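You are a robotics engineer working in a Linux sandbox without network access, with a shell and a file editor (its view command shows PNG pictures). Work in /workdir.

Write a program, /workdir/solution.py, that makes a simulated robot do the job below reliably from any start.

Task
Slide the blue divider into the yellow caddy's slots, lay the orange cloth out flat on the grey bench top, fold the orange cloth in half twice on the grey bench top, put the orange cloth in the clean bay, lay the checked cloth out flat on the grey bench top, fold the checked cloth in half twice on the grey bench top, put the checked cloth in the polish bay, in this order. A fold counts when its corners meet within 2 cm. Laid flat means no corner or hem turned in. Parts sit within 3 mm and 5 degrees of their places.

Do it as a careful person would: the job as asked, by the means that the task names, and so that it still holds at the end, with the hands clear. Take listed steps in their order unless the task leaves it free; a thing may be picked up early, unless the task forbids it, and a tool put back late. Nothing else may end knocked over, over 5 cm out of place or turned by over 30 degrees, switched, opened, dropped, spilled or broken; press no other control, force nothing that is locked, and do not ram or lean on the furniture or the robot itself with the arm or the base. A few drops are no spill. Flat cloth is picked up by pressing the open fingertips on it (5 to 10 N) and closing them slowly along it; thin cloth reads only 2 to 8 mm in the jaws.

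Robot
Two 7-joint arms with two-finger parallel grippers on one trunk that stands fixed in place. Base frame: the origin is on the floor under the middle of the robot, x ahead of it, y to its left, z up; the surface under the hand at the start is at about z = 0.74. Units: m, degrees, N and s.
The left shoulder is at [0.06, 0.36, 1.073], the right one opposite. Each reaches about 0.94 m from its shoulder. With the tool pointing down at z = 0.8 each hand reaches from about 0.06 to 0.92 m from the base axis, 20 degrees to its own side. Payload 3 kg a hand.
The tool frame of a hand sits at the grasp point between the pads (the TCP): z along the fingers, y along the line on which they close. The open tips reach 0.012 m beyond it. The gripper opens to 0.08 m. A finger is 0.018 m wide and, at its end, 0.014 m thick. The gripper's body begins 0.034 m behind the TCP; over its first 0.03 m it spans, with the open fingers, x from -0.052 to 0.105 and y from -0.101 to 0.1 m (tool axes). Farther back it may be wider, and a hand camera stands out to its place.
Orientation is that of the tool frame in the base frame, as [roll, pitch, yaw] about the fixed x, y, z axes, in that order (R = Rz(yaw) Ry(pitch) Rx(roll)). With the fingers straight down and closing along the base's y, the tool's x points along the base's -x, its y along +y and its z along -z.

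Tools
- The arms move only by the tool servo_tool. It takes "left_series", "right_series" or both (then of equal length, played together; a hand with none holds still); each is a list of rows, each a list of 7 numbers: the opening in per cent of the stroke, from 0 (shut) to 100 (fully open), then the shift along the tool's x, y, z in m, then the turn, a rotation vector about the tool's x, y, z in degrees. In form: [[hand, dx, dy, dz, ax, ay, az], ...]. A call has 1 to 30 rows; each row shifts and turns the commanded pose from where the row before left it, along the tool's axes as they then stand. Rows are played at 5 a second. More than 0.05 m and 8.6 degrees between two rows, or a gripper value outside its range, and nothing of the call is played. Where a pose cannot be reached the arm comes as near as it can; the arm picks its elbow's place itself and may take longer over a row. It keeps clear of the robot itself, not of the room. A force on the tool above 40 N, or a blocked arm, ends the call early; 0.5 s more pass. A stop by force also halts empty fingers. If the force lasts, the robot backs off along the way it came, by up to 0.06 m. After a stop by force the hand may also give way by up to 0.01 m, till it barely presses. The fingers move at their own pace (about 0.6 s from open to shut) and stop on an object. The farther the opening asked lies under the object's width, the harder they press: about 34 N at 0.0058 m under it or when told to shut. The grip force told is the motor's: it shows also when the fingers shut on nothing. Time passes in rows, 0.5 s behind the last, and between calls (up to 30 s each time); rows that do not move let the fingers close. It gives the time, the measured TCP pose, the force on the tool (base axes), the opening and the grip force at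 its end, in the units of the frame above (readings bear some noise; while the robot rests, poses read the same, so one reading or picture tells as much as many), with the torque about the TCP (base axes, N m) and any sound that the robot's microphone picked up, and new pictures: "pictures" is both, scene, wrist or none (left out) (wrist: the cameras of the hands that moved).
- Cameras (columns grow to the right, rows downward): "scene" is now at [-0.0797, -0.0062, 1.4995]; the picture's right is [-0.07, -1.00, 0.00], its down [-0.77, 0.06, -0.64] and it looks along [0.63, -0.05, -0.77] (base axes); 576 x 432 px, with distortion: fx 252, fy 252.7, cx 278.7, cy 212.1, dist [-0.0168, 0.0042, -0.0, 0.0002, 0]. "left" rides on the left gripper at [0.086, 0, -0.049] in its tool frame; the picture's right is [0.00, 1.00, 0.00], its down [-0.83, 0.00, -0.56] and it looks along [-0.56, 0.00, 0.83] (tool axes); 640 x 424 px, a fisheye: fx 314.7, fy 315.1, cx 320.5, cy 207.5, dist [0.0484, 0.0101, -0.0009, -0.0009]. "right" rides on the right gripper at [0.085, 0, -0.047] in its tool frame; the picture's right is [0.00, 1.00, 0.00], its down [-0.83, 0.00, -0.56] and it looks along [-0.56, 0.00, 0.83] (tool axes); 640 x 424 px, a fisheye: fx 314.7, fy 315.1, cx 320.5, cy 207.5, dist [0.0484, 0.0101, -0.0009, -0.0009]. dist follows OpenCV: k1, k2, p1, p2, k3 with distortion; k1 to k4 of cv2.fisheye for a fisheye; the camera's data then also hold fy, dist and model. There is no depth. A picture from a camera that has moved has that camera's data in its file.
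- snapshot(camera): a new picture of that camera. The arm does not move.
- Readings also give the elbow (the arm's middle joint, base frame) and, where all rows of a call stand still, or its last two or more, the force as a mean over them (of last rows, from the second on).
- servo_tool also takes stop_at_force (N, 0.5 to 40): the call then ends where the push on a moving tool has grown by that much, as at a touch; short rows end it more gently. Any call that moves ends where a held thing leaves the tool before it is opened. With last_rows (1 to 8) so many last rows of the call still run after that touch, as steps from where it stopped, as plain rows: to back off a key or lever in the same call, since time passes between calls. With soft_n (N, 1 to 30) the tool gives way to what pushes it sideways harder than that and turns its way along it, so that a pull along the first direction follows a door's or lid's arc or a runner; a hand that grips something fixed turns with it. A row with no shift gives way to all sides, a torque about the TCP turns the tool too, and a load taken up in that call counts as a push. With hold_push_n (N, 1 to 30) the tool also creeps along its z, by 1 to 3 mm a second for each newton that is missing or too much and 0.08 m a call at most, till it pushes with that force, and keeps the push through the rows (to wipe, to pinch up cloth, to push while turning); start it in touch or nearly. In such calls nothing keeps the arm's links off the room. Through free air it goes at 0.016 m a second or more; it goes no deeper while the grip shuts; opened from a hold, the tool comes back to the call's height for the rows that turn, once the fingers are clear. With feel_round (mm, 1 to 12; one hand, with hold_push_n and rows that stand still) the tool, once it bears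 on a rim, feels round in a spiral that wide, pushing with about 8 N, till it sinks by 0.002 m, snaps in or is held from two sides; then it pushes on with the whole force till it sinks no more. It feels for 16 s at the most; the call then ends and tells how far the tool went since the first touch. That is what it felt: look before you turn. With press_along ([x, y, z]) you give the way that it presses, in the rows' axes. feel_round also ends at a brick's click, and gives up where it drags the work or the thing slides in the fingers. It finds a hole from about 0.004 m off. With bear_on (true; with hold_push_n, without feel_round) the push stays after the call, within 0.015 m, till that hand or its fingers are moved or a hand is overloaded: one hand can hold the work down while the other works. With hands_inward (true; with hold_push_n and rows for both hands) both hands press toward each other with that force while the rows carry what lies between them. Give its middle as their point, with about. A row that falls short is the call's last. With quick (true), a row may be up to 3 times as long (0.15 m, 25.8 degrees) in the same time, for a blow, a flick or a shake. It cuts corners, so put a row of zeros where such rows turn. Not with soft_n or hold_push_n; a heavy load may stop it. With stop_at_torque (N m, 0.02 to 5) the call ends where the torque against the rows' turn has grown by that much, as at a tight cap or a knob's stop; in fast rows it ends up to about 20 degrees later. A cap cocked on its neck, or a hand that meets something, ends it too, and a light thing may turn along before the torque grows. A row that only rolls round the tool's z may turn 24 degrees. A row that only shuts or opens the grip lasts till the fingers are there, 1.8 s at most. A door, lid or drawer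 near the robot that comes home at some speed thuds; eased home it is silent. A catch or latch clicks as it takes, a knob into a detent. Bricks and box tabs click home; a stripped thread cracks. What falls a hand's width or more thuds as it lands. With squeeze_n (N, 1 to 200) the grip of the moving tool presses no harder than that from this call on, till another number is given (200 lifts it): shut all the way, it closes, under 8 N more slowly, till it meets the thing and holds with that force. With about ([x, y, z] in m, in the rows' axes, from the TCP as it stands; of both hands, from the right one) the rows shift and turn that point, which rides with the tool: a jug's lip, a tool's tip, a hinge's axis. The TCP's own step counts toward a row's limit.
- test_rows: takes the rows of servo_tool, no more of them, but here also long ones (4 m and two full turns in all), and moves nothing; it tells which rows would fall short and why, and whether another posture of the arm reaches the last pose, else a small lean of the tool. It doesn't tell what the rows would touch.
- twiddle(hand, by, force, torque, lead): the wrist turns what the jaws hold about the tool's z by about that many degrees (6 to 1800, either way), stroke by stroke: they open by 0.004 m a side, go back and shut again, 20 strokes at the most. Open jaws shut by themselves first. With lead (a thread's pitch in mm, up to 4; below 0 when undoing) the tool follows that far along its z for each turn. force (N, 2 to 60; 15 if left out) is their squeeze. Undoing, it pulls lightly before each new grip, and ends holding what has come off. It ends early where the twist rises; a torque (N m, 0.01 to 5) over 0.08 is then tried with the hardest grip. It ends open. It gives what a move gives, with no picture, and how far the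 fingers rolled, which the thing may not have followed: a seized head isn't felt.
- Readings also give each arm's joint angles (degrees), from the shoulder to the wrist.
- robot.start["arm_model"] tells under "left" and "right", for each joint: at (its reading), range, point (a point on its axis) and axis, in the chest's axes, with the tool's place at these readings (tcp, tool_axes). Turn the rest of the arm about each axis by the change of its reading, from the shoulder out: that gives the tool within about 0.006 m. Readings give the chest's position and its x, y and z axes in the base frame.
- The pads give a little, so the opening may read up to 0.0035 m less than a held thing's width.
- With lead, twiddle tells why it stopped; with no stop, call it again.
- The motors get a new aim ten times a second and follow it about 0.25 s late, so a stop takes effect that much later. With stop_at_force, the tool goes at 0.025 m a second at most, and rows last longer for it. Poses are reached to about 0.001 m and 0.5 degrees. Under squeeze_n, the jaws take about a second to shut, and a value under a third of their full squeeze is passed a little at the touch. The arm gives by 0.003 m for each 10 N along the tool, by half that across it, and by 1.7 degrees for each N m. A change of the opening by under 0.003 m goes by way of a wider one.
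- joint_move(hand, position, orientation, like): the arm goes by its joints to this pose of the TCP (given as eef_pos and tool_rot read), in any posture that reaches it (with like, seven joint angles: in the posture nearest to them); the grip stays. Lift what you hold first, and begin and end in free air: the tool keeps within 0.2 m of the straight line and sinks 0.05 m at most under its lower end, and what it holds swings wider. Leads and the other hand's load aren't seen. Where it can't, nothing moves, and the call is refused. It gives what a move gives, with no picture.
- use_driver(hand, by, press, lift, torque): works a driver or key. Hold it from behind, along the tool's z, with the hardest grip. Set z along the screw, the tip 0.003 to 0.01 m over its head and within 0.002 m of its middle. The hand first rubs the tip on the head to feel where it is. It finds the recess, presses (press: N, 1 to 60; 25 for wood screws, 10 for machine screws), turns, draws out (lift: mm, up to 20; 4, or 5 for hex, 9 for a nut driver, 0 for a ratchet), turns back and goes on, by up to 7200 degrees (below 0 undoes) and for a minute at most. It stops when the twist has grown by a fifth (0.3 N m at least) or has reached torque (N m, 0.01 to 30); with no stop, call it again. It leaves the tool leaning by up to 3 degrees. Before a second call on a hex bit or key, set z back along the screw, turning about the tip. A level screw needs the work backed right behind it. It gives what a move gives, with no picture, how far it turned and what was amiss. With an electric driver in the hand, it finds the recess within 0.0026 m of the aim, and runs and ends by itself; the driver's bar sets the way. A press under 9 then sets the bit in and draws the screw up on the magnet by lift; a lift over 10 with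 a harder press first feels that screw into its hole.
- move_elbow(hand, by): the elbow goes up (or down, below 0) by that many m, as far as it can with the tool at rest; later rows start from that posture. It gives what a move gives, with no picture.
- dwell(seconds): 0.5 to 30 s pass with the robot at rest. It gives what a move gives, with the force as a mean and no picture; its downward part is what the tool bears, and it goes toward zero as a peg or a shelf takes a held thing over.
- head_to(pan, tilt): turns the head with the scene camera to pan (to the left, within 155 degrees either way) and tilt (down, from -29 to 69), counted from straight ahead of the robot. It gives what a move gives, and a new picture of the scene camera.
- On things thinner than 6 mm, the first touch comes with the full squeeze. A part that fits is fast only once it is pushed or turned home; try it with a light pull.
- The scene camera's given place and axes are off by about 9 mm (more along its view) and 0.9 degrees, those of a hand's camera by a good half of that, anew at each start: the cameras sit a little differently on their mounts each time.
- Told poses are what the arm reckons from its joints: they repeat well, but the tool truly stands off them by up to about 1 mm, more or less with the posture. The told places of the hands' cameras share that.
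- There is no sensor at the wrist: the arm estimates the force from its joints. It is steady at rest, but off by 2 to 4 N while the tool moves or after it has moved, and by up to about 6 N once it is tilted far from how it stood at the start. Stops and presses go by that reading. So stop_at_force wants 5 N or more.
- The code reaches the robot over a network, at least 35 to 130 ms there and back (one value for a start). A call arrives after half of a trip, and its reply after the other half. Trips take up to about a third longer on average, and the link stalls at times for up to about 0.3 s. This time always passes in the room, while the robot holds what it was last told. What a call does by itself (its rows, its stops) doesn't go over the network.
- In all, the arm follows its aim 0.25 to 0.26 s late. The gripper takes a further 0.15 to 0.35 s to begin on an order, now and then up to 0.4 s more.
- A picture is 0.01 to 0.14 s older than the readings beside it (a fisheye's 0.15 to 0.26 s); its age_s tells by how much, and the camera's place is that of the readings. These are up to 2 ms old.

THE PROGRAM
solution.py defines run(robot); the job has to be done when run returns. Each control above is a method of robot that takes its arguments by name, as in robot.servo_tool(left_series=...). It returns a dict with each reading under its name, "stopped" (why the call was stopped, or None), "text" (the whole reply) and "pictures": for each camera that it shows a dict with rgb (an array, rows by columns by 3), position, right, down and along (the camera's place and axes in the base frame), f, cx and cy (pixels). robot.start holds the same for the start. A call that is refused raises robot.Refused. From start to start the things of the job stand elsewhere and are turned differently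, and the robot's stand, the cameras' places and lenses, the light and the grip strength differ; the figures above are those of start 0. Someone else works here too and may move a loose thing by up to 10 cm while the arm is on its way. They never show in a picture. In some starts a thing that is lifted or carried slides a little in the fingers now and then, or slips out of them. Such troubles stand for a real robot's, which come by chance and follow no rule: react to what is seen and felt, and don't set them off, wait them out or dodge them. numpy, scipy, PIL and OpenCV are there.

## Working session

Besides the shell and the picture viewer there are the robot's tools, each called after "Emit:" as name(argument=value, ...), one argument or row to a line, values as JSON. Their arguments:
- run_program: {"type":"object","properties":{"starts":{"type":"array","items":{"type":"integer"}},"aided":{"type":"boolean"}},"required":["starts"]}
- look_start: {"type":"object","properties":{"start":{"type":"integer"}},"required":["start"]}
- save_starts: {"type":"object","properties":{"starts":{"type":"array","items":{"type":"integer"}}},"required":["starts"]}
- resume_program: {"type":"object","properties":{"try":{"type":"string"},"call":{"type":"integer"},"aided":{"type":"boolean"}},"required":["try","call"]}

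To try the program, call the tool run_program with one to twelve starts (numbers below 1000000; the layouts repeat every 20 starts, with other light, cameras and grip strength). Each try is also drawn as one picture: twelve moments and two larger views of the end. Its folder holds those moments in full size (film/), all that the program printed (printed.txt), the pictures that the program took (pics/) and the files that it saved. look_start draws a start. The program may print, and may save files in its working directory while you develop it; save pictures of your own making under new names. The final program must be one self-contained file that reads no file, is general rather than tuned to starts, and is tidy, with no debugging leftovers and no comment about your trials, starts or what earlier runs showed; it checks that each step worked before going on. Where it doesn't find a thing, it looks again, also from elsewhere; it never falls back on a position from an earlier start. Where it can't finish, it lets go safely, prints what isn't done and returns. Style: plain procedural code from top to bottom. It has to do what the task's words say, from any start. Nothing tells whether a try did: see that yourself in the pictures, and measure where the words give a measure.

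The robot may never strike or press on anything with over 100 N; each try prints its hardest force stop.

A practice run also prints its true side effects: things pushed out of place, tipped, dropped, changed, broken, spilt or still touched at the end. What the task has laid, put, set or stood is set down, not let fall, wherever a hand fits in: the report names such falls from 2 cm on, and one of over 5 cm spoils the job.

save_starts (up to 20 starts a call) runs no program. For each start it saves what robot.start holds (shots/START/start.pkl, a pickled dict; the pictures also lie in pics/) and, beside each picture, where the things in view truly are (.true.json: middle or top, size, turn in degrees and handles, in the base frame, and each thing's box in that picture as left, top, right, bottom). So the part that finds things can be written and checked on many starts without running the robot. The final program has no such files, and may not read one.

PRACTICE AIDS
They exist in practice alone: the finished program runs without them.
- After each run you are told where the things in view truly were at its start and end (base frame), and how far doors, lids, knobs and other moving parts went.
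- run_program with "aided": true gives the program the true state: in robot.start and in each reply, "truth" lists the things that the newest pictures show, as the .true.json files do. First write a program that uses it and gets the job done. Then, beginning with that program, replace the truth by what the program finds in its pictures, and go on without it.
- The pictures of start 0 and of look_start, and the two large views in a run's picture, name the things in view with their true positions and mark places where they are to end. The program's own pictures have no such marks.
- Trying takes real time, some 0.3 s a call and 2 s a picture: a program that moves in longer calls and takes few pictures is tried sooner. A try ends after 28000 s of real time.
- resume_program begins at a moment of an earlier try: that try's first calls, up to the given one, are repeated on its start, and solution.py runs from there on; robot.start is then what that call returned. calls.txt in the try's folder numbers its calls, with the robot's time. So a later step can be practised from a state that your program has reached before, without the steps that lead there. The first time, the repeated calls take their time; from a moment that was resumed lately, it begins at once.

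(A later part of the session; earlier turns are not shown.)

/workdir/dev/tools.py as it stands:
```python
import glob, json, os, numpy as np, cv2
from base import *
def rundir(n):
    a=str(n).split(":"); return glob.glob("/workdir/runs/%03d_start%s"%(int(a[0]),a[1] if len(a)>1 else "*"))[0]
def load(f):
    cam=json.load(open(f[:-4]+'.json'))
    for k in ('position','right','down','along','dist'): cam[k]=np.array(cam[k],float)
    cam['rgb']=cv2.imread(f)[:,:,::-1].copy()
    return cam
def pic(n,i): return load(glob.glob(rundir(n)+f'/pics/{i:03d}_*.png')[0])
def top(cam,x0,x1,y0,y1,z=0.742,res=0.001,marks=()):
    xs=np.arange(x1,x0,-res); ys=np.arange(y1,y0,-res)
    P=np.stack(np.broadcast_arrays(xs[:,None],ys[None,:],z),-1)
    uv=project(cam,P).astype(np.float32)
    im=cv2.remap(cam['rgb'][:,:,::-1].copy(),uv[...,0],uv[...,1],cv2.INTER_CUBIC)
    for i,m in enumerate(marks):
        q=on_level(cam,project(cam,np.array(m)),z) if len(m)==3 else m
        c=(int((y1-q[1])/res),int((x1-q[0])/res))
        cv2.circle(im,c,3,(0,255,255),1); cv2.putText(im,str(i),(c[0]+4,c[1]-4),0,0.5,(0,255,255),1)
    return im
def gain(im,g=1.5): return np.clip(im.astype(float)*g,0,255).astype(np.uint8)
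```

```bash
cd /workdir; cat src/20_vision.py src/30_divider.py; cat build.sh dev/b.sh dev/sr.sh dev/res.py | cut -c1-400
```

```text
# ---------------------------------------------------------------- seeing

def photo(camera):
    return W["robot"].snapshot(camera=camera)["pictures"][camera] | {"name": camera}


def view_from(hand, goal):
    """A picture by this hand from this pose, with both hands open and the other one out of the way."""
    W["opening"].update(left=STROKE, right=STROKE)
    goals = {other: resting(other) for other in HANDS} | {hand: goal}
    if not travel(goals, rest=2):
        for other in HANDS:
            travel({other: resting(other)})
        travel(goals, rest=2)
    return photo(hand)


def placed(picture, mount=None):
    """The camera's place and axes, corrected for how it sits on its mount (mm, degrees)."""
    mount = W["mount"][picture["name"]] if mount is None else mount
    axes = np.stack([picture["right"], picture["down"], picture["along"]], 1)
    return picture["position"] + axes @ mount[:3] / 1000, axes @ Rotation.from_rotvec(mount[3:], degrees=True).as_matrix()


def bend(picture, angle):
    """How far from the picture's middle, in focal lengths, a ray at this angle to the axis shows."""
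    k = picture["dist"]
    if picture["model"] == "fisheye":
        return angle * np.polyval([k[3], k[2], k[1], k[0], 1], angle ** 2)
    slope = np.tan(np.minimum(angle, 1.1))
    return slope * np.polyval([k[4], k[1], k[0], 1], slope ** 2)


def project(picture, points):
    eye, axes = placed(picture)
    d = (points - eye) @ axes
    across = np.linalg.norm(d[..., :2], axis=-1) + 1e-9
    flat = d[..., :2] * (bend(picture, np.arctan2(across, d[..., 2])) / across)[..., None]
    return flat * [picture["f"], picture["fy"]] + [picture["cx"], picture["cy"]]


def sights(picture, pixels):
    """Unit rays through these pixels, in the camera's axes."""
    flat = (pixels - [picture["cx"], picture["cy"]]) / [picture["f"], picture["fy"]]
    radius = np.linalg.norm(flat, axis=-1) + 1e-9
    angles = np.linspace(0, 1.5, 1500)
    angle = np.interp(radius, bend(picture, angles), angles)
    return np.column_stack([flat * (np.sin(angle) / radius)[:, None], np.cos(angle)])


def on_level(picture, rays, z):
    eye, axes = placed(picture)
    d = rays @ axes.T
    return eye[:2] + d[:, :2] * ((z - eye[2]) / np.minimum(d[:, 2], -1e-3))[:, None]


def balanced(rgb):
    """The colours as floats, scaled so that the prevailing grey is 1 in each of them."""
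    some = rgb[::4, ::4].reshape(-1, 3).astype(np.float32)
    total = some.sum(1, keepdims=True)
    grey = some[(np.abs(some / total.clip(1) - 1 / 3).max(1) < 0.12) & (total[:, 0] > 90)]
    return cv2.GaussianBlur(rgb / (np.median(grey, axis=0) if len(grey) else np.float32(100)), (0, 0), 0.7)


def blobs(mask, least):
    """The connected parts of a mask with at least so many pixels, the largest first."""
    count, labels, stats, _ = cv2.connectedComponentsWithStats(mask.astype(np.uint8))
    areas = stats[:, cv2.CC_STAT_AREA]
    return [labels == i for i in sorted(range(1, count), key=lambda i: -areas[i]) if areas[i] >= least]


def rim_of(mask):
    rims, _ = cv2.findContours(mask.astype(np.uint8), cv2.RETR_EXTERNAL, cv2.CHAIN_APPROX_NONE)
    return max(rims, key=len)[:, 0]


def filled(mask):
    return cv2.fillPoly(np.zeros(mask.shape, np.uint8), [rim_of(mask)], 1) > 0


def grown(mask, by):
    return cv2.dilate(mask.astype(np.uint8), cv2.getStructuringElement(cv2.MORPH_ELLIPSE, (2 * by + 1,) * 2)) > 0


def sample(image, pixels):
    pixels = pixels.astype(np.float32)
    return cv2.remap(np.ascontiguousarray(image, np.float32), pixels[..., 0], pixels[..., 1], cv2.INTER_LINEAR)


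def edge_sights(picture, mask, tone, count):
    """Rays along the mask's rim, through the places where the tone changes most steeply."""
    rim = rim_of(mask).astype(float)
    along = np.roll(rim, -3, 0) - np.roll(rim, 3, 0)
    out = along[:, ::-1] * [-1, 1] / np.linalg.norm(along, axis=1, keepdims=True).clip(1e-6)
    inside = np.flatnonzero(((rim > 4) & (rim < np.array(mask.shape[::-1]) - 5)).all(1))
    pick = inside[::max(1, len(inside) // count)]
    if len(pick) < 10:
        return np.zeros((0, 3))
    offsets = np.arange(-3, 3.01, 0.25)
    across = sample(tone, rim[pick, None] + offsets[:, None] * out[pick, None])
    fall = (np.diff(across, axis=1) * (across[:, -1:] - across[:, :1])).sum(2)
    fall = (fall - 0.4 * fall.max(1, keepdims=True)).clip(0) + 1e-9
    return sights(picture, rim[pick] + (fall @ (offsets[1:] - 0.125) / fall.sum(1))[:, None] * out[pick])


def middle_of(picture, mask, z):
    return on_level(picture, sights(picture, np.column_stack([columns, rows])[::5]), z).mean(0)


def top_view(picture, x_range, y_range, z, cell):
    """The picture laid on a level plane: rows run along x, columns along y. Also where it shows that plane."""
    x, y = np.meshgrid(np.arange(*x_range, cell), np.arange(*y_range, cell), indexing="ij")
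    pixels = project(picture, np.stack([x, y, np.full_like(x, z)], -1))
    clear = np.zeros(picture["rgb"].shape[:2], np.float32)
    clear[3:-3, 3:-3] = 1
    if picture["model"] == "fisheye":
        # The hand's own open fingers and palm.
        for side in (-1, 1):
            finger = np.array([[70, 70], [185, 70], [280, 160], [330, 160], [330, 260], [70, 260]]) * [side, 1]
            cv2.fillPoly(clear, [(finger + [picture["cx"], picture["cy"]]).astype(np.int32)], 0)
        clear[int(picture["cy"]) + 150:] = 0
    return sample(picture["rgb"], pixels), sample(clear, pixels) > 0.99


# ---------------------------------------------------------------- the caddy and the divider in pictures

def caddy_marks(picture):
    """The caddy's outline and its labels, as (picture, part, rays)."""
    tone = balanced(picture["rgb"])
    value = (tone[..., 0] + tone[..., 1]) / 2 - tone[..., 2]
    yellow = (value > 0.45 * (tone.mean(2) + 0.05)) & (tone[..., 1] > 0.6 * tone[..., 0])
    parts = blobs(yellow, 600)
    if not parts:
        return []
    marks = []
    for part in parts[:2]:
        if part.sum() > 0.3 * parts[0].sum():
            whole = filled(part)
            marks.append((picture, "caddy", edge_sights(picture, whole, tone - tone.mean(2, keepdims=True), 160)))
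            labels = blobs(whole & ~yellow & (tone[..., 2] > 0.8) & (tone[..., 0] > 0.8), 200)
            for label in labels[:2]:
                if label.sum() > 0.2 * labels[0].sum():
                    marks.append((picture, "label", edge_sights(picture, filled(label), tone, 80)))
    return [mark for mark in marks if len(mark[2])]


def divider_marks(picture, near, within):
    """The outline of the blue thing that shows within so many metres of a point."""
    tone = balanced(picture["rgb"])
    blueness = (tone[..., 2] - tone[..., :2].max(2)) / (tone.mean(2) + 0.1)
    for part in blobs(blueness > 0.17, 150):
        middle = middle_of(picture, part, near[2])
        placed_well = within == np.inf or (np.linalg.norm(middle - near[:2]) < within and middle[0] > W["front"])
        if placed_well and np.percentile(blueness[part], 90) > 0.35:
            rays = edge_sights(picture, filled(part), tone - tone.mean(2, keepdims=True), 400)
            return [(picture, "divider", rays)] if len(rays) else []
    return []


def box(middle, axes, size):
    signs = np.array([[a, b, c] for a in (-1, 1) for b in (-1, 1) for c in (-1, 1)])
    return middle + (signs * size / 2) @ axes.T


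def caddy_shell():
    """Points that span the caddy's outside, about the middle of its foot: its corners and its foot are rounded."""
    return np.array([[*((CADDY[:2] / 2 - 0.009 + (0.009 - inset) * toward(angle)) * [a, b]), z]
                     for z, inset in ((0, 0.004), (0.023, 0), (CADDY[2], 0)) for angle in (0, 45, 90) for a in (-1, 1) for b in (-1, 1)])


def misfit(eye, rays, corners):
    """The angle by which each ray passes outside the convex body with these corners."""
    d = corners - eye
    d /= np.linalg.norm(d, axis=1, keepdims=True)
    ahead = unit(d.mean(0))
    side = np.cross(ahead, [0.6, 0.8, 0.0])
    flat = np.column_stack([d @ side, d @ np.cross(ahead, side)]) / (d @ ahead).clip(0.02)[:, None]
    ring = d[cv2.convexHull(flat.astype(np.float32), returnPoints=False)[:, 0]]
    normals = np.cross(ring, np.roll(ring, -1, 0))
    normals /= (np.linalg.norm(normals, axis=1) + 1e-12)[:, None] * np.where(normals @ ahead > 0, -1, 1)[:, None]
    return (rays @ normals.T).max(1)


def fit(marks, mounts=(0,) * 12, caddy=(0,) * 3, divider=(0,) * 6):
    """Fits the hand cameras' mounts, the caddy and the divider to the marks and gives the median misfit in pixels.

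    The other arguments tell how far each number is likely to be off (mm, degrees); 0 holds it fixed.
    """
    slack = np.array([*mounts, *caddy, *divider], float)
    free, shell = slack > 0, caddy_shell()

    def state(values):
        x = np.zeros(len(slack))
        x[free] = values
        middle, axes = W["divider"]
        return {"mount": W["mount"] | {"left": W["mount"]["left"] + x[:6], "right": W["mount"]["right"] + x[6:12]},
                "caddy": W["caddy"] + x[12:15] / [1000, 1000, 1],
                "divider": (middle + axes @ x[15:18] / 1000, axes @ Rotation.from_rotvec(x[18:], degrees=True).as_matrix())}

    def errors(values):
        s = state(values)
        middle, axes = np.array([*s["caddy"][:2], FLOOR]), spin(s["caddy"][2])
        bodies = {"caddy": [middle + [0, 0, BENCH - FLOOR] + shell @ axes.T],
                  "label": [box(middle + end * BAY * axes[:, 0], axes, LABEL) for end in (-1, 1)],
                  "divider": [box(*s["divider"], DIVIDER)]}
        out = []
        for picture, part, rays in marks:
            eye, turn = placed(picture, s["mount"][picture["name"]])
            out.append(picture["f"] * np.min([misfit(eye, rays @ turn.T, body) for body in bodies[part]], axis=0))
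        return np.concatenate(out)

    def softened(values, scale):
        e = errors(values)
        return np.concatenate([np.sign(e) * scale * np.sqrt(np.log1p((e / scale) ** 2)), 2 * values / slack[free]])

    values = np.zeros(free.sum())
    for scale in (10.0, 2.5, 0.7):
        values = least_squares(softened, values, args=(scale,), max_nfev=15, xtol=1e-4, ftol=1e-4).x
    error = np.median(np.abs(errors(values)))
    W.update(state(values))
    return error


def guess_caddy(marks):
    """Takes the caddy's place roughly from its outline in one picture."""
    points = np.vstack([on_level(picture, rays, BENCH + 0.04) for picture, part, rays in marks if part == "caddy"])
    middle, (a, b), angle = cv2.minAreaRect(points.astype(np.float32))
    W["caddy"] = np.array([*middle, wrap(angle if a > b else angle + 90, 0, 180)])


def find_caddy(picture):
    """Brings the caddy's place up to date, in case it has been moved. False if the picture does not show it well."""
    marks, before = caddy_marks(picture), W["caddy"]
    for afresh in (False, True) if any(part == "caddy" for _, part, _ in marks) else ():
        if afresh:
            guess_caddy(marks)
        if fit(marks, caddy=(50, 50, 20)) < 1.2:
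            if np.abs(W["caddy"] - before)[:2].max() > 0.004: log("CADDY MOVED", np.round(before, 4), np.round(W["caddy"], 4))  #DEV
            return True
    log("NO CADDY")  #DEV
    W["caddy"] = before
    return False


def in_caddy(along, across=0.0):
    """A point given in the caddy's own axes."""
    return W["caddy"][:2] + spin(W["caddy"][2])[:2, :2] @ [along, across]


def by_caddy(points):
    """Points of the base frame in the caddy's own axes."""
    return (points - W["caddy"][:2]) @ spin(W["caddy"][2])[:2, :2]


def word_shape(ink):
    """The inked part of an image at a standard size, fit for correlating."""
    x, y, w, h = cv2.boundingRect((ink > 0.5 * ink.max()).astype(np.uint8))
    shape = cv2.GaussianBlur(cv2.resize(ink[y:y + max(h, 1), x:x + max(w, 1)], (100, 20), interpolation=cv2.INTER_AREA), (0, 0), 1.5)
    return unit(shape - shape.mean() + 1e-9)


def read_labels(pictures):
    """Which end of the caddy each bay is at, from the words on their labels."""
    words = {bay: word_shape(cv2.putText(np.zeros((100, 400), np.uint8), bay.upper(), (20, 75), cv2.FONT_HERSHEY_SIMPLEX, 2.5, 255, 8).astype(np.float32))
             for bay in ("clean", "polish")}
    vote = 0.0
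    for picture in pictures:
        for end in (-1, 1):
            a, b = np.meshgrid(np.linspace(0.017, -0.017, 68), np.linspace(0.056, -0.056, 224), indexing="ij")
            spots = W["caddy"][:2] + np.stack([a + end * BAY, b], -1) @ spin(W["caddy"][2])[:2, :2].T
            grey = sample(picture["rgb"].mean(2), project(picture, np.dstack([spots, np.full_like(a, FLOOR)])))
            seen = word_shape((np.percentile(grey, 75) - grey).clip(0))
            like = {bay: max((word * seen).sum(), (word * seen[::-1, ::-1]).sum()) for bay, word in words.items()}
            vote += end * (like["clean"] - like["polish"])
    log("labels", round(vote, 2))  #DEV
    W["bay"] = {"clean": np.copysign(BAY, vote), "polish": -np.copysign(BAY, vote)}


def find_bench_edges(picture):
    """The bench's front edge and its right edge, behind which a wall stands."""
    x, y = W["caddy"][:2]
    cell = 0.002
    view, clear = top_view(picture, (x - 0.36, x + 0.25), (y - 1.0, y - 0.13), BENCH, cell)
    shade = np.log(cv2.GaussianBlur(view, (0, 0), 1.0) + 5)
    step = np.where(clear[6:] & clear[:-6], (shade[6:] - shade[:-6]).mean(2), 0)
    front = np.argmax(np.percentile(step[:170, -200:], 30, axis=1)) + 3
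    step = np.where(clear[:, 6:] & clear[:, :-6], np.linalg.norm(shade[:, 6:] - shade[:, :-6], axis=2), 0)
    side = np.argmax(np.percentile(step[front + 5:front + 200, :-130], 30, axis=0)) + 3
    W["front"], W["wall"] = x - 0.36 + front * cell, y - 1.0 + side * cell


def survey():
    """Finds the caddy and the bench's edges, and learns from them how the hand cameras sit."""
    marks = caddy_marks(W["robot"].start["pictures"]["scene"] | {"name": "scene"})
    for pan, tilt in ((15, 50), (45, 45), (-30, 45)):
        if not marks:
            W["now"] = W["robot"].head_to(pan=pan, tilt=tilt)
            marks = caddy_marks(photo("scene"))
    if not marks:
        return False
    guess_caddy(marks)
    fit(marks, caddy=(50, 50, 20))
    x, y = W["caddy"][:2]
    tour = [(lens_at(x, y + 0.08, 1.22, 0), lens_at(x - 0.05, y - 0.40, 1.27, 0)),
            (lens_at(x - 0.13, y + 0.10, 1.08, -60, -10), lens_at(x - 0.05, y - 0.36, 1.12, 60, -5)),
            (lens_at(x + 0.08, y + 0.02, 1.03, -90), lens_at(x + 0.05, y - 0.42, 1.00, 100, 10)),
            (lens_at(x - 0.01, y + 0.01, 1.13, -170), None)]
    pictures = []
    for left, right in tour:
        travel({"left": left, "right": resting("right") if right is None else right}, rest=2)
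        pictures += [photo(hand) for hand in (HANDS if right is not None else ["left"])]
    marks = [mark for picture in pictures for mark in caddy_marks(picture)]
    if not marks:
        return False
    error = fit(marks, mounts=(6, 6, 6, 0.6, 0.6, 0.6) * 2, caddy=(50, 50, 20))
    find_bench_edges(pictures[1])
    read_labels(pictures[::2])
    log("survey", round(error, 2), np.round(W["caddy"], 4), "true", truth("yellow wiper caddy")["centre"], "front %.3f wall %.3f" % (W["front"], W["wall"]), W["bay"], np.round(W["mount"]["left"], 1), np.round(W["mount"]["right"], 1))  #DEV
    return error < 1.5


# ---------------------------------------------------------------- the divider
# W["divider"] is its middle and its axes (along, across, up), W["held"] the same in the left tool's axes.
# It is held off its middle, so that the camera looks straight down its near end onto the caddy's rim.

def divider_heading():
    return bearing(W["divider"][1][:, 0])


def find_divider():
    """Looks for the divider from above with the left hand. True if it is found standing upright."""
    upright = BENCH + 0.006 + DIVIDER[2] / 2
    for offset in ((0, 0.06), (0, 0.30), (0.12, 0.15), (0, -0.15)):
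        x, y = W["caddy"][:2] + offset
        picture = view_from("left", lens_at(x, y, 1.18, 0))
        find_caddy(picture)
        marks = divider_marks(picture, np.array([x, y, upright]), 0.45)
        if marks:
            middle, (a, b), angle = cv2.minAreaRect(on_level(picture, marks[0][2], upright).astype(np.float32))
            W["divider"] = (np.array([*middle, upright]), spin(wrap(angle if a > b else angle + 90, -20, 180)))
            error = fit(marks, divider=(30, 30, 0, 1, 0, 20))
            log("divider found", round(error, 2), np.round(W["divider"][0], 4), round(divider_heading(), 1), truth("blue divider"))  #DEV
            if error < 1.0:
                return True
    return False


def near_end(picture):
    """The ray to the lower corner of the held divider's near end, and the angles at which both its corners show."""
    marks = divider_marks(picture, W["divider"][0], np.inf)
    if not marks:
        return None, np.full(2, np.inf)
    rays = marks[0][2]
    angle = np.degrees(np.arctan2(-rays[:, 1], rays[:, 2]))
    lower = rays[angle > angle.max() - 0.3].mean(0)
    aside = np.abs(rays[:, 0] - lower[0]) * (angle > -10)
    return lower, np.array([angle.max(), angle[aside > aside.max() - 0.0015].mean()])


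def take_divider():
    """Grips the upright divider by its top edge and notes how it sits in the fingers."""
    for _ in range(4):
        middle, heading = W["divider"][0], divider_heading()
        marks = divider_marks(view_from("left", np.array([*(middle[:2] - OFF_MIDDLE * toward(heading)), middle[2] + 0.07, heading, 0, 0])), middle, 0.15)
        if not marks or fit(marks, divider=(30, 30, 0, 1, 0, 20)) > 2:
            return False
        log("divider near", np.round(W["divider"][0], 4), round(divider_heading(), 1), truth("blue divider"))  #DEV
        if np.linalg.norm(W["divider"][0] - middle) < 0.012:
            break
    middle, heading = W["divider"][0], divider_heading()
    W["rest"] = np.array([*(middle[:2] - OFF_MIDDLE * toward(heading)), middle[2] + 0.013, heading, 0, 0])
    W["opening"]["left"] = 0.04
    if move({"left": raised(W["rest"], 0.04)}) and move({"left": W["rest"]}, step=0.005, stop_at_force=10):
        grip(["left"], 0.0, squeeze_n=200)
        picture, hand = photo("left"), pose("left")
        lower, W["angles"] = near_end(picture)
        if lower is not None and 0.001 < width("left") < 0.008:
            corner = on_level(picture, lower[None], middle[2] - DIVIDER[2] / 2)[0]
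            middle = np.array([*(corner + DIVIDER[0] / 2 * toward(hand[3])), middle[2]])
            W["held"] = (tool_axes(hand).T @ (middle - hand[:3]), tool_axes(hand).T @ spin(hand[3]))
            log("gripped", np.round(W["held"][0], 4), np.round(W["angles"], 1), np.round(middle, 4), truth("blue divider"))  #DEV
            if abs(W["held"][0][0] + OFF_MIDDLE) < 0.012:
                return True
    let_go(["left"], 0.04)
    return False


def sits_as_gripped(picture):
    """Whether the divider is still in the fingers and has hardly slid."""
    change = np.abs(near_end(picture)[1] - W["angles"])
    log("held", np.round(change, 1), np.round(W["caddy"], 4), truth("blue divider"))  #DEV
    return width("left") > 0.001 and change[0] < 1.0 and change[1] < 5.0


def holding(xy, height, heading=None):
    """The hand's pose that has the divider level over this place, its lower edge this high over the caddy's rim."""
    axes = spin(W["caddy"][2] - 90 if heading is None else heading) @ W["held"][1].T
    heading, pitch, roll = Rotation.from_matrix(axes * [-1, 1, -1]).as_euler("ZYX", degrees=True)
    middle = np.array([*xy, BENCH + CADDY[2] + height + DIVIDER[2] / 2])
    return np.array([*(middle - axes @ W["held"][0]), heading, -pitch, roll])


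def insert_divider():
    """Carries the divider over the caddy, lowers it into the slots and lets go."""
    seat = FLOOR - BENCH - CADDY[2]
    for way, step in ((raised(W["rest"], 0.09), 0.015), (holding(in_caddy(0), 0.045), 0.03)):
        if not (move({"left": way}, step=step, rest=1) and sits_as_gripped(photo("left"))):
            return False
    for nudge in ((0, 0), (0, 0), (1, 0), (-1, 0), (0, 1.5), (0, -1.5), (2, 0), (-2, 0)):
        for height in (0.015, 0.006, 0.004):
            picture = photo("left")
            if not (find_caddy(picture) and sits_as_gripped(picture)):
                return False
            goal = in_caddy(*np.divide(nudge, 1000))
            move({"left": holding(goal, height)}, step=0.012, rest=1)
        say("aimed", ["left"])  #DEV
        if move({"left": holding(goal, -0.012)}, step=0.002, stop_at_force=6) and sits_as_gripped(photo("left")):
            move({"left": holding(goal, seat - 0.004)}, step=0.004, stop_at_force=10)
            say("pushed", ["left"])  #DEV
            if pose("left")[2] < holding(goal, seat + 0.008)[2]:
                let_go(["left"], 0.04)
                return True
        say("blocked", ["left"])  #DEV
        move({"left": raised(pose("left"), holding(goal, 0.02)[2] - pose("left")[2])}, step=0.015, rest=1)
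    return False


def put_back():
    """Stands the divider back on its rest, if the hand still has it, and lets go."""
    if width("left") > 0.001:
        over = raised(W["rest"], 0.13)
        move({"left": [raised(pose("left"), over[2] - pose("left")[2]), over, raised(over, -0.06)]}, step=0.025, rest=1)
        move({"left": W["rest"]}, step=0.004, stop_at_force=8)
        say("put back", ["left"])  #DEV
        grip(["left"], 0.009)
        aside = np.array([*(0.0015 * toward(W["rest"][3] + 90)), 0, 0, 0, 0])
        move({"left": [pose("left") + side * aside for side in (1, 1, -1, -1, 0)]})
    let_go(["left"], 0.04)


def divider_seated():
    """Looks whether the divider stands in its slots, all the way down."""
    picture = view_from("left", lens_at(*in_caddy(-0.13, 0.02), 1.05, 0, -12))
    find_caddy(picture)
    seat = np.array([*W["caddy"][:2], FLOOR + DIVIDER[2] / 2])
    marks = divider_marks(picture, seat, 0.06)
    if not marks:
        return False
    W["divider"] = (seat, spin(W["caddy"][2] - 90))
    error = fit(marks, divider=(2, 1, 10, 1, 10, 1))
    tilt = np.degrees(np.arccos(min(1.0, W["divider"][1][2, 2])))
    log("seated", round(error, 2), np.round(W["divider"][0] - seat, 4), round(tilt, 1), truth("blue divider"))  #DEV
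    return error < 1.5 and np.linalg.norm(W["divider"][0] - seat) < 0.004 and tilt < 4


def fit_divider():
    for _ in range(7):
        if find_divider() and take_divider() and not insert_divider():
            put_back()
        if divider_seated():
            return True
    return False


#!/bin/bash
# build.sh dev [runfile] | final
cd /workdir/src
if [ "$1" = final ]; then cat [0-8]*.py 90_run.py | grep -v '#DEV' > ../solution.py
else cat [0-8]*.py ../dev/aid.py ../dev/res.py ${2:-90_run.py} > ../solution.py; fi
python3 -m py_compile ../solution.py && wc -l ../solution.py
#!/bin/bash
# b.sh xNN "k=v,..."
cd /workdir; ./build.sh dev ../dev/$1.py >/dev/null && echo "OVER=dict($2)" >> solution.py && python3 -m py_compile solution.py && echo built
#!/bin/bash
# short log of resumed tries
for f in "$@"; do echo "== $f"; grep -vE "^(look|touch|out|laid|   straighten|RESUMED)" runs/$f/log.txt | sed -e 's/ elb .*//' -e 's/#[0-9]* t=[0-9]*([0-9]*)//' -e 's/ sides \[.*//' -e 's/  */ /g' -e "s/'//g" | cut -c1-${N:-170}; done
RES={241.4: {'name': 'orange', 'front': 0.34208435888835287, 'wall': -0.5369542169068311, 'caddy': [0.5741319450181103, 0.2505155365018907, 0.058362006211089903], 'mount': {'scene': [0.0, 0.0, 0.0, 0.0, 0.0, 0.0], 'left': [-0.6654260947486519, 1.770433662605897, 3.665647494503297, -0.1310479181949261, 0.4157454791867619, 0.10691973470668001], 'right': [4.317076256791709, -0.3531287347451754, -1.50

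import random,os
RND=random.Random(os.urandom(8))
def resume(robot):
    robot=Spy(robot); r=RES[min(RES,key=lambda t:abs(t-robot.start["clock"]))]
    W.update(robot=robot, now=robot.start, sunk={}, opening={h:float(np.clip(robot.start[h+"_grip_width"],0,STROKE)) for h in HANDS}, seen={r["name"]:np.array(r["seen"])}, chance=np.random.default_rng(RND.randrange(10**6)),
             mount={c:np.array(m) for c,m in r["mount"].items()}, divider=(np.zeros(3), np.eye(3)),front=r["front"],wall=r["wall"],caddy=np.array(r["caddy"]),name=r["name"],bay=dict(clean=BAY,polish=-BAY))
    log("RESUMED",r["tag"]); return r["name"]
```

Emit:
resume_program(
  try="035_start111",
  call=115,
  aided=true,
)

```text
start 111: the program crashed; ended at 283 s after 24 calls; force stops 1, the hardest at 42 N; side effects: none; picture: runs/036_start111/film.png
truly, at the start (base frame, m): blue divider middle [0.551, 0.437, 0.78], turned -94.0 degrees; orange cloth middle [0.512, -0.271, 0.758], its own corners [[0.489, -0.289, 0.741], [0.45, -0.206, 0.741], [0.538, -0.183, 0.741], [0.585, -0.351, 0.741]], 30% lying open; grey bench top top [0.745, 0.295, 0.74], turned 90.0 degrees; clean bay top [0.67, 0.25, 0.744], turned -180.0 degrees; checked cloth middle [0.738, -0.255, 0.757], its own corners [[0.794, -0.303, 0.744], [0.783, -0.192, 0.743], [0.73, -0.143, 0.744], [0.703, -0.316, 0.745]], 27% lying open; polish bay top [0.48, 0.25, 0.744], turned -180.0 degrees; yellow wiper caddy middle [0.575, 0.25, 0.767], turned -180.0 degrees; divider rest middle [0.551, 0.437, 0.751], turned -94.0 degrees
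truly, at the end (base frame, m): blue divider middle [0.574, 0.249, 0.778], turned -180.0 degrees; orange cloth middle [0.523, -0.136, 0.744], its own corners [[0.378, -0.165, 0.742], [0.603, -0.013, 0.741], [0.593, -0.012, 0.741], [0.388, -0.151, 0.741]], 48% lying open; grey bench top top [0.745, 0.295, 0.74], turned 90.0 degrees; clean bay top [0.67, 0.25, 0.744], turned -180.0 degrees; checked cloth middle [0.77, -0.423, 0.758], its own corners [[0.725, -0.461, 0.742], [0.77, -0.379, 0.749], [0.819, -0.42, 0.741], [0.715, -0.387, 0.741]], 19% lying open; polish bay top [0.48, 0.25, 0.744], turned -180.0 degrees; yellow wiper caddy middle [0.575, 0.25, 0.767], turned -180.0 degrees; divider rest middle [0.551, 0.437, 0.751], turned -94.0 degrees
Traceback (most recent call last):
  File "solution.py", line 1356, in run
    for a in OVER["tries"]: attempt(name,**a)
                            ~~~~~~~^^^^^^^^^^
  File "solution.py", line 1333, in attempt
    holds=crease_holds(corners,(hem,crease)); gap=gap_of(holds); heading=holds["left"][1]
                                                  ~~~~~~^^^^^^^
  File "solution.py", line 831, in gap_of
    return np.linalg.norm(holds["left"][0] - holds["right"][0])
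                          ~~~~~^^^^^^^^
TypeError: 'NoneType' object is not subscriptable
```

```bash
cd /workdir; dev/sr.sh 036_start111; ls runs/036_start111 runs/036_start111/pics; cat dev/t_hem.py dev/t_g.py
```

```text
== 036_start111
 seen ora [[369, -163, 743], [595, -3, 743], [597, -2, 741], [370, -162, 741]] open 0.52 top 0.75
TRY F 0.02 0.016 0.011 0.005 0.044 0.06 0.05 pairs before [2. 3.]
RESULT | L [0.4936, -0.1003, 0.7569] F[-0.9, 0.5, 23.8] w2.2 | R [0.551, -0.1768, 0.7555] F[-0.4, -0.4, 12.1] w4.0
 gathered ora [[386, -154, 743], [578, -15, 743], [591, -12, 741], [383, -162, 741]] open 0.46 top 0.759
LIFTED | L [0.4922, -0.0977, 0.791] F[1.6, -0.6, -0.4] w2.2 | R [0.5493, -0.1773, 0.7934] F[-0.6, 0.7, -0.8] w4.0
 lifted ora [[390, -154, 743], [576, -22, 742], [589, -20, 741], [387, -162, 741]] open 0.44 top 0.795
PAIRS [ 9. 13.]
 STOP call 10 stopped in row 2 (right hand): the force on the tool passed its limit at 42 N (the readings are from after the stop); the commanded pose is now the me
 seen ora [[389, -170, 743], [608, -26, 742], [603, -23, 741], [392, -162, 741]] open 0.45 top 0.768
TRY F 0.009 0.01 0.005 0.005 0.044 0.06 0.05 pairs before [6. 9.]
RESULT | L [0.4943, -0.0947, 0.7572] F[-2.7, 4.8, 16.5] w3.7 | R [0.5587, -0.1905, 0.7546] F[-0.6, 0.6, 11.8] w2.6
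 gathered ora [[404, -162, 743], [591, -36, 742], [587, -33, 741], [405, -160, 741]] open 0.38 top 0.778
LIFTED | L [0.4935, -0.0934, 0.7947] F[0.1, 0.9, -0.1] w3.7 | R [0.5575, -0.1905, 0.7933] F[-1.5, 1.5, -1.5] w2.6
 lifted ora [[410, -150, 743], [577, -41, 742], [575, -39, 741], [411, -149, 741]] open 0.34 top 0.816
PAIRS [2. 3.]
 seen ora [[378, -165, 742], [603, -13, 741], [593, -12, 741], [388, -151, 741]] open 0.48 top 0.76
TRY T 0.03 0.016 0.003 0.005 0.044 0.06 0.05 pairs before [10. 17.]
runs/036_start111:
calls.txt
film
film.png
log.txt
pics
printed.txt
solution.py
top01.pkl
top01.png
top02.pkl
top02.png
top03.pkl
top03.png

runs/036_start111/pics:
144_right.json
144_right.png
146_right.json
146_right.png
150_left.json
150_left.png
153_left.json
153_left.png
158_right.json
158_right.png
163_left.json
163_left.png
165_left.json
165_left.png
170_right.json
170_right.png
import sys,re; sys.path.insert(0,'/workdir/dev')
from tools import *
# crops round the fingertips: RUN:START:NNN_cam ...
def crop(f):
    im=cv2.imread(f); im=gain(im,110/np.median(im))
    im=cv2.resize(im[215:385,130:510][::-1,::-1],None,fx=2,fy=2,interpolation=cv2.INTER_CUBIC)
    cv2.putText(im,f.split('/')[-3]+' '+f.split('/')[-1],(5,330),0,0.5,(255,255,255),1)
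    return im
ims=[crop('%s/pics/%s.png'%(rundir(a.rsplit(':',1)[0]),a.rsplit(':',1)[1])) for a in sys.argv[1:]]
if len(ims)%2: ims.append(ims[0]*0)
cv2.imwrite('/workdir/view/m.png',np.vstack([np.hstack(ims[i:i+2]) for i in range(0,len(ims),2)]))
# wrist pictures after fold pinches: RUN [FIRST|SECOND] [max]
import sys,re,glob,cv2,numpy as np
out=[]
for f in sorted(glob.glob('/workdir/runs/%s_start*/log.txt'%sys.argv[1])):
    d=f[:-8]; L=open(f).read().split('\n'); C=[l.split() for l in open(d+'/calls.txt') if l[0].isdigit() or l.strip()[:1].isdigit()]
    pics=sorted(p for p in glob.glob(d+'/pics/*.png') if not p.split('/')[-1].startswith('000'))
    snaps=[int(c[0]) for c in C if any('snapshot' in x for x in c)]
    mode=''
    for i,l in enumerate(L):
        if l.startswith('FOLD_'): mode=l
        if l.startswith('state'): mode=''
        if 'gathered' in l and sys.argv[2] in mode:
            p=[x for x in L[:i] if x.startswith('pinch')][-1]; n=int(re.search(r'#(\d+)',p).group(1))+1
            h=[x for x in L[i+1:i+4] if x.startswith('hoisted')]
            w=lambda x:'/'.join(re.findall(r' w([\d.]+)',x))
            out.append((float(w(p).split('/')[0]),pics[snaps.index(n)],'%s #%d %s > %s'%(d[-3:],n,w(p),w(h[0]) if h else 'R')))
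out.sort(); lo,hi=map(float,sys.argv[3:5]); out=[o for o in out if lo<=o[0]<=hi][:24]
T=[]
for _,p,t in out:
    im=cv2.imread(p); im=np.clip(im*(115/np.median(im)),0,255).astype(np.uint8)
    im=cv2.resize(im[245:355,240:400][::-1,::-1],None,fx=3,fy=3,interpolation=cv2.INTER_CUBIC); cv2.putText(im,t,(5,322),0,0.6,(255,255,255),2); T.append(im)
while len(T)%4: T.append(T[0]*0)
cv2.imwrite('/workdir/view/m.png',np.vstack([np.hstack(T[i:i+4]) for i in range(0,len(T),4)]))
```

```bash
cd /workdir; python3 dev/t_hem.py 36:111:150_left 36:111:153_left 36:111:163_left 36:111:165_left; python3 -c "
import cv2,numpy as np
a=[cv2.imread('runs/036_start111/top0%d.png'%i) for i in (1,2,3)]
cv2.imwrite('view/n.png',np.hstack(a))"
```

```text
(no output)
```

View /workdir/view/m.png

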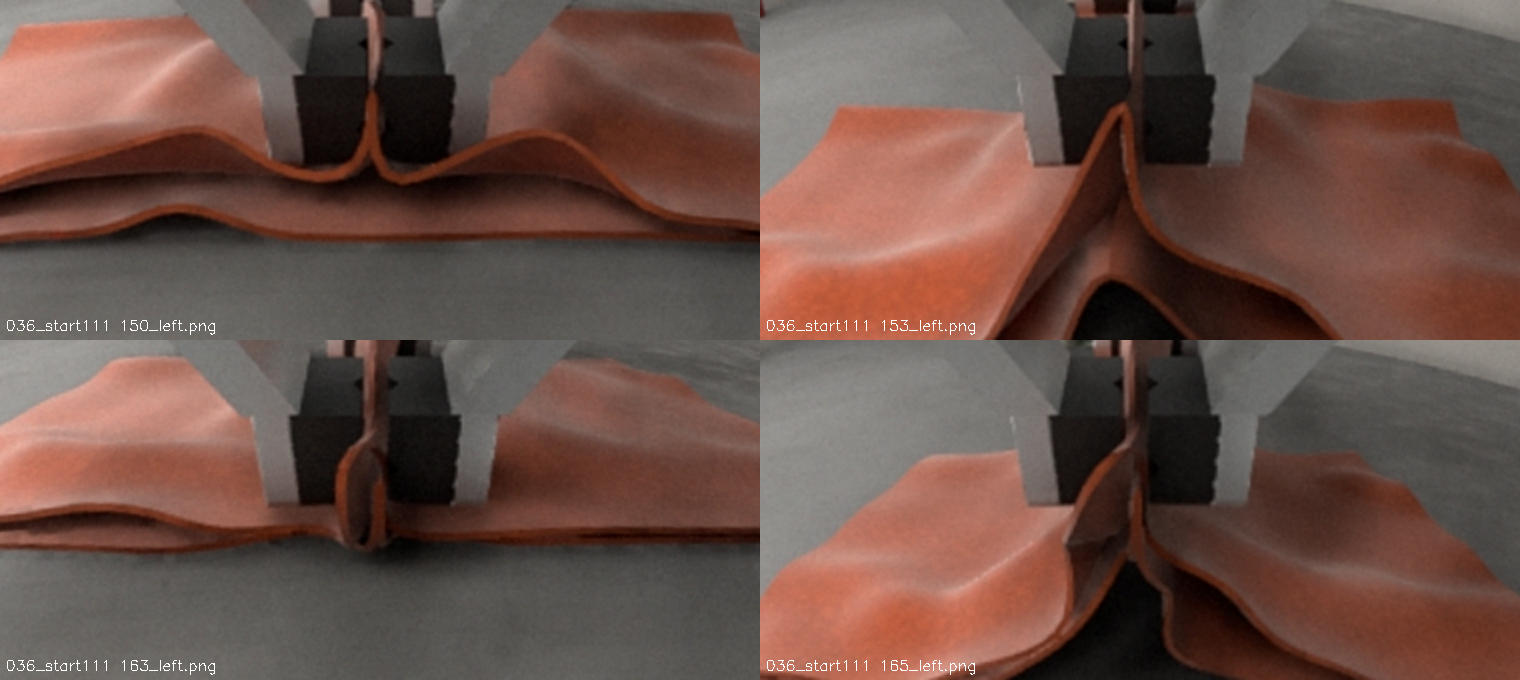

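View /workdir/view/n.png

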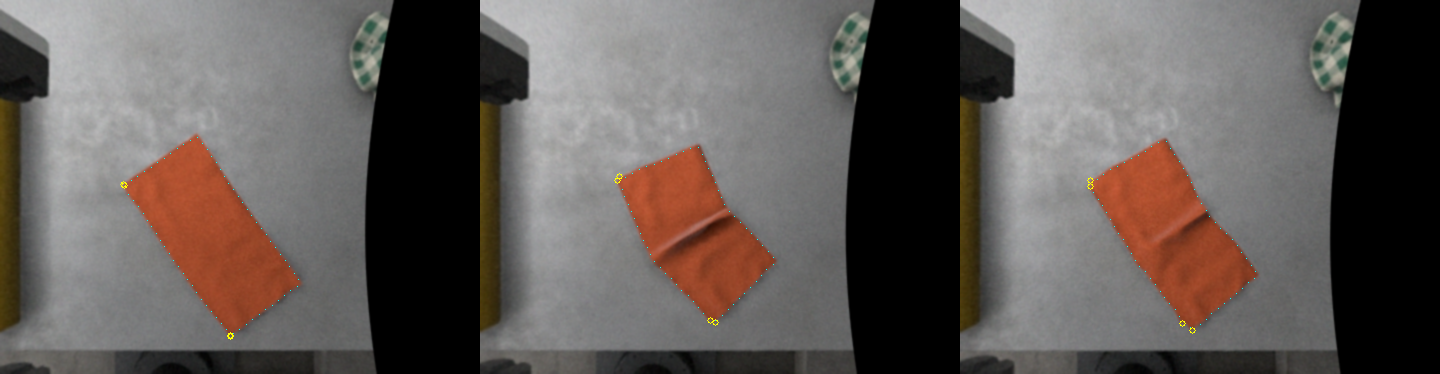

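```bash
cd /workdir; dev/b.sh x22 "tries=[dict(kind='T',hem=0.024,crease=0.014,pl=0.003,finish=True)]"
```

```text
built
```

Emit:
resume_program(
  try="035_start111",
  call=115,
  aided=true,
)

```text
start 111: the program ran to its end; ended at 281 s after 20 calls; force stops 0; side effects: none; picture: runs/037_start111/film.png
truly, at the start (base frame, m): blue divider middle [0.551, 0.437, 0.78], turned -94.0 degrees; orange cloth middle [0.512, -0.271, 0.758], its own corners [[0.489, -0.289, 0.741], [0.45, -0.206, 0.741], [0.538, -0.183, 0.741], [0.585, -0.351, 0.741]], 30% lying open; grey bench top top [0.745, 0.295, 0.74], turned 90.0 degrees; clean bay top [0.67, 0.25, 0.744], turned -180.0 degrees; checked cloth middle [0.738, -0.255, 0.757], its own corners [[0.794, -0.303, 0.744], [0.783, -0.192, 0.743], [0.73, -0.143, 0.744], [0.703, -0.316, 0.745]], 27% lying open; polish bay top [0.48, 0.25, 0.744], turned -180.0 degrees; yellow wiper caddy middle [0.575, 0.25, 0.767], turned -180.0 degrees; divider rest middle [0.551, 0.437, 0.751], turned -94.0 degrees
truly, at the end (base frame, m): blue divider middle [0.574, 0.249, 0.778], turned -180.0 degrees; orange cloth middle [0.453, -0.067, 0.748], its own corners [[0.404, 0.016, 0.741], [0.39, -0.01, 0.741], [0.363, -0.032, 0.741], [0.378, -0.015, 0.741]], 28% lying open; clean bay top [0.67, 0.25, 0.744], turned -180.0 degrees; checked cloth middle [0.77, -0.423, 0.758], its own corners [[0.725, -0.461, 0.742], [0.77, -0.379, 0.749], [0.819, -0.42, 0.741], [0.715, -0.387, 0.741]], 19% lying open; polish bay top [0.48, 0.25, 0.744], turned -180.0 degrees; yellow wiper caddy middle [0.575, 0.25, 0.767], turned -180.0 degrees; divider rest middle [0.551, 0.437, 0.751], turned -94.0 degrees
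```

```bash
cd /workdir; dev/sr.sh 037_start111; ls runs/037_start111/pics | grep left.png
```

```text
== 037_start111
 seen ora [[369, -163, 743], [595, -3, 743], [597, -2, 741], [370, -162, 741]] open 0.52 top 0.75
TRY T 0.024 0.014 0.003 0.005 0.044 0.06 0.05 pairs before [2. 3.]
right | L [0.4762, -0.0754, 0.7749] F[0.7, 0.0, 0.5] w49.9 | R [0.5529, -0.1777, 0.7555] F[-0.2, 1.2, 13.7] w3.7
 tent ora [[387, -176, 743], [599, -29, 742], [602, -29, 741], [388, -175, 741]] open 0.38 top 0.819
RESULT | L [0.4943, -0.0999, 0.7555] F[0.0, 0.9, 2.9] w1.8 | R [0.5396, -0.166, 0.815] F[-1.0, -0.3, 0.0] w3.7
 gathered ora [[399, -151, 743], [599, -29, 742], [604, -29, 741], [399, -152, 741]] open 0.34 top 0.819
LIFTED | L [0.4944, -0.1013, 0.8179] F[-0.6, 1.0, 0.5] w1.8 | R [0.5515, -0.1778, 0.8162] F[-0.8, -0.4, 1.1] w3.7
 lifted ora [[417, -134, 741], [587, -36, 743], [597, -33, 741], [404, -147, 741]] open 0.35 top 0.824
PAIRS [11. 18.]
 seen ora [[404, 16, 741], [390, -10, 741], [363, -32, 741], [378, -15, 741]] open 0.28 top 0.768
FOLDED False blunt 24 stray 14 quad [125. 129. 148. 162.] PAIRS [13. 23. 30. 35. 40. 63.]
154_left.png
157_left.png
159_left.png
```

```bash
cd /workdir; python3 dev/t_hem.py 37:111:154_left 37:111:157_left 37:111:159_left
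```

```text
(no output)
```

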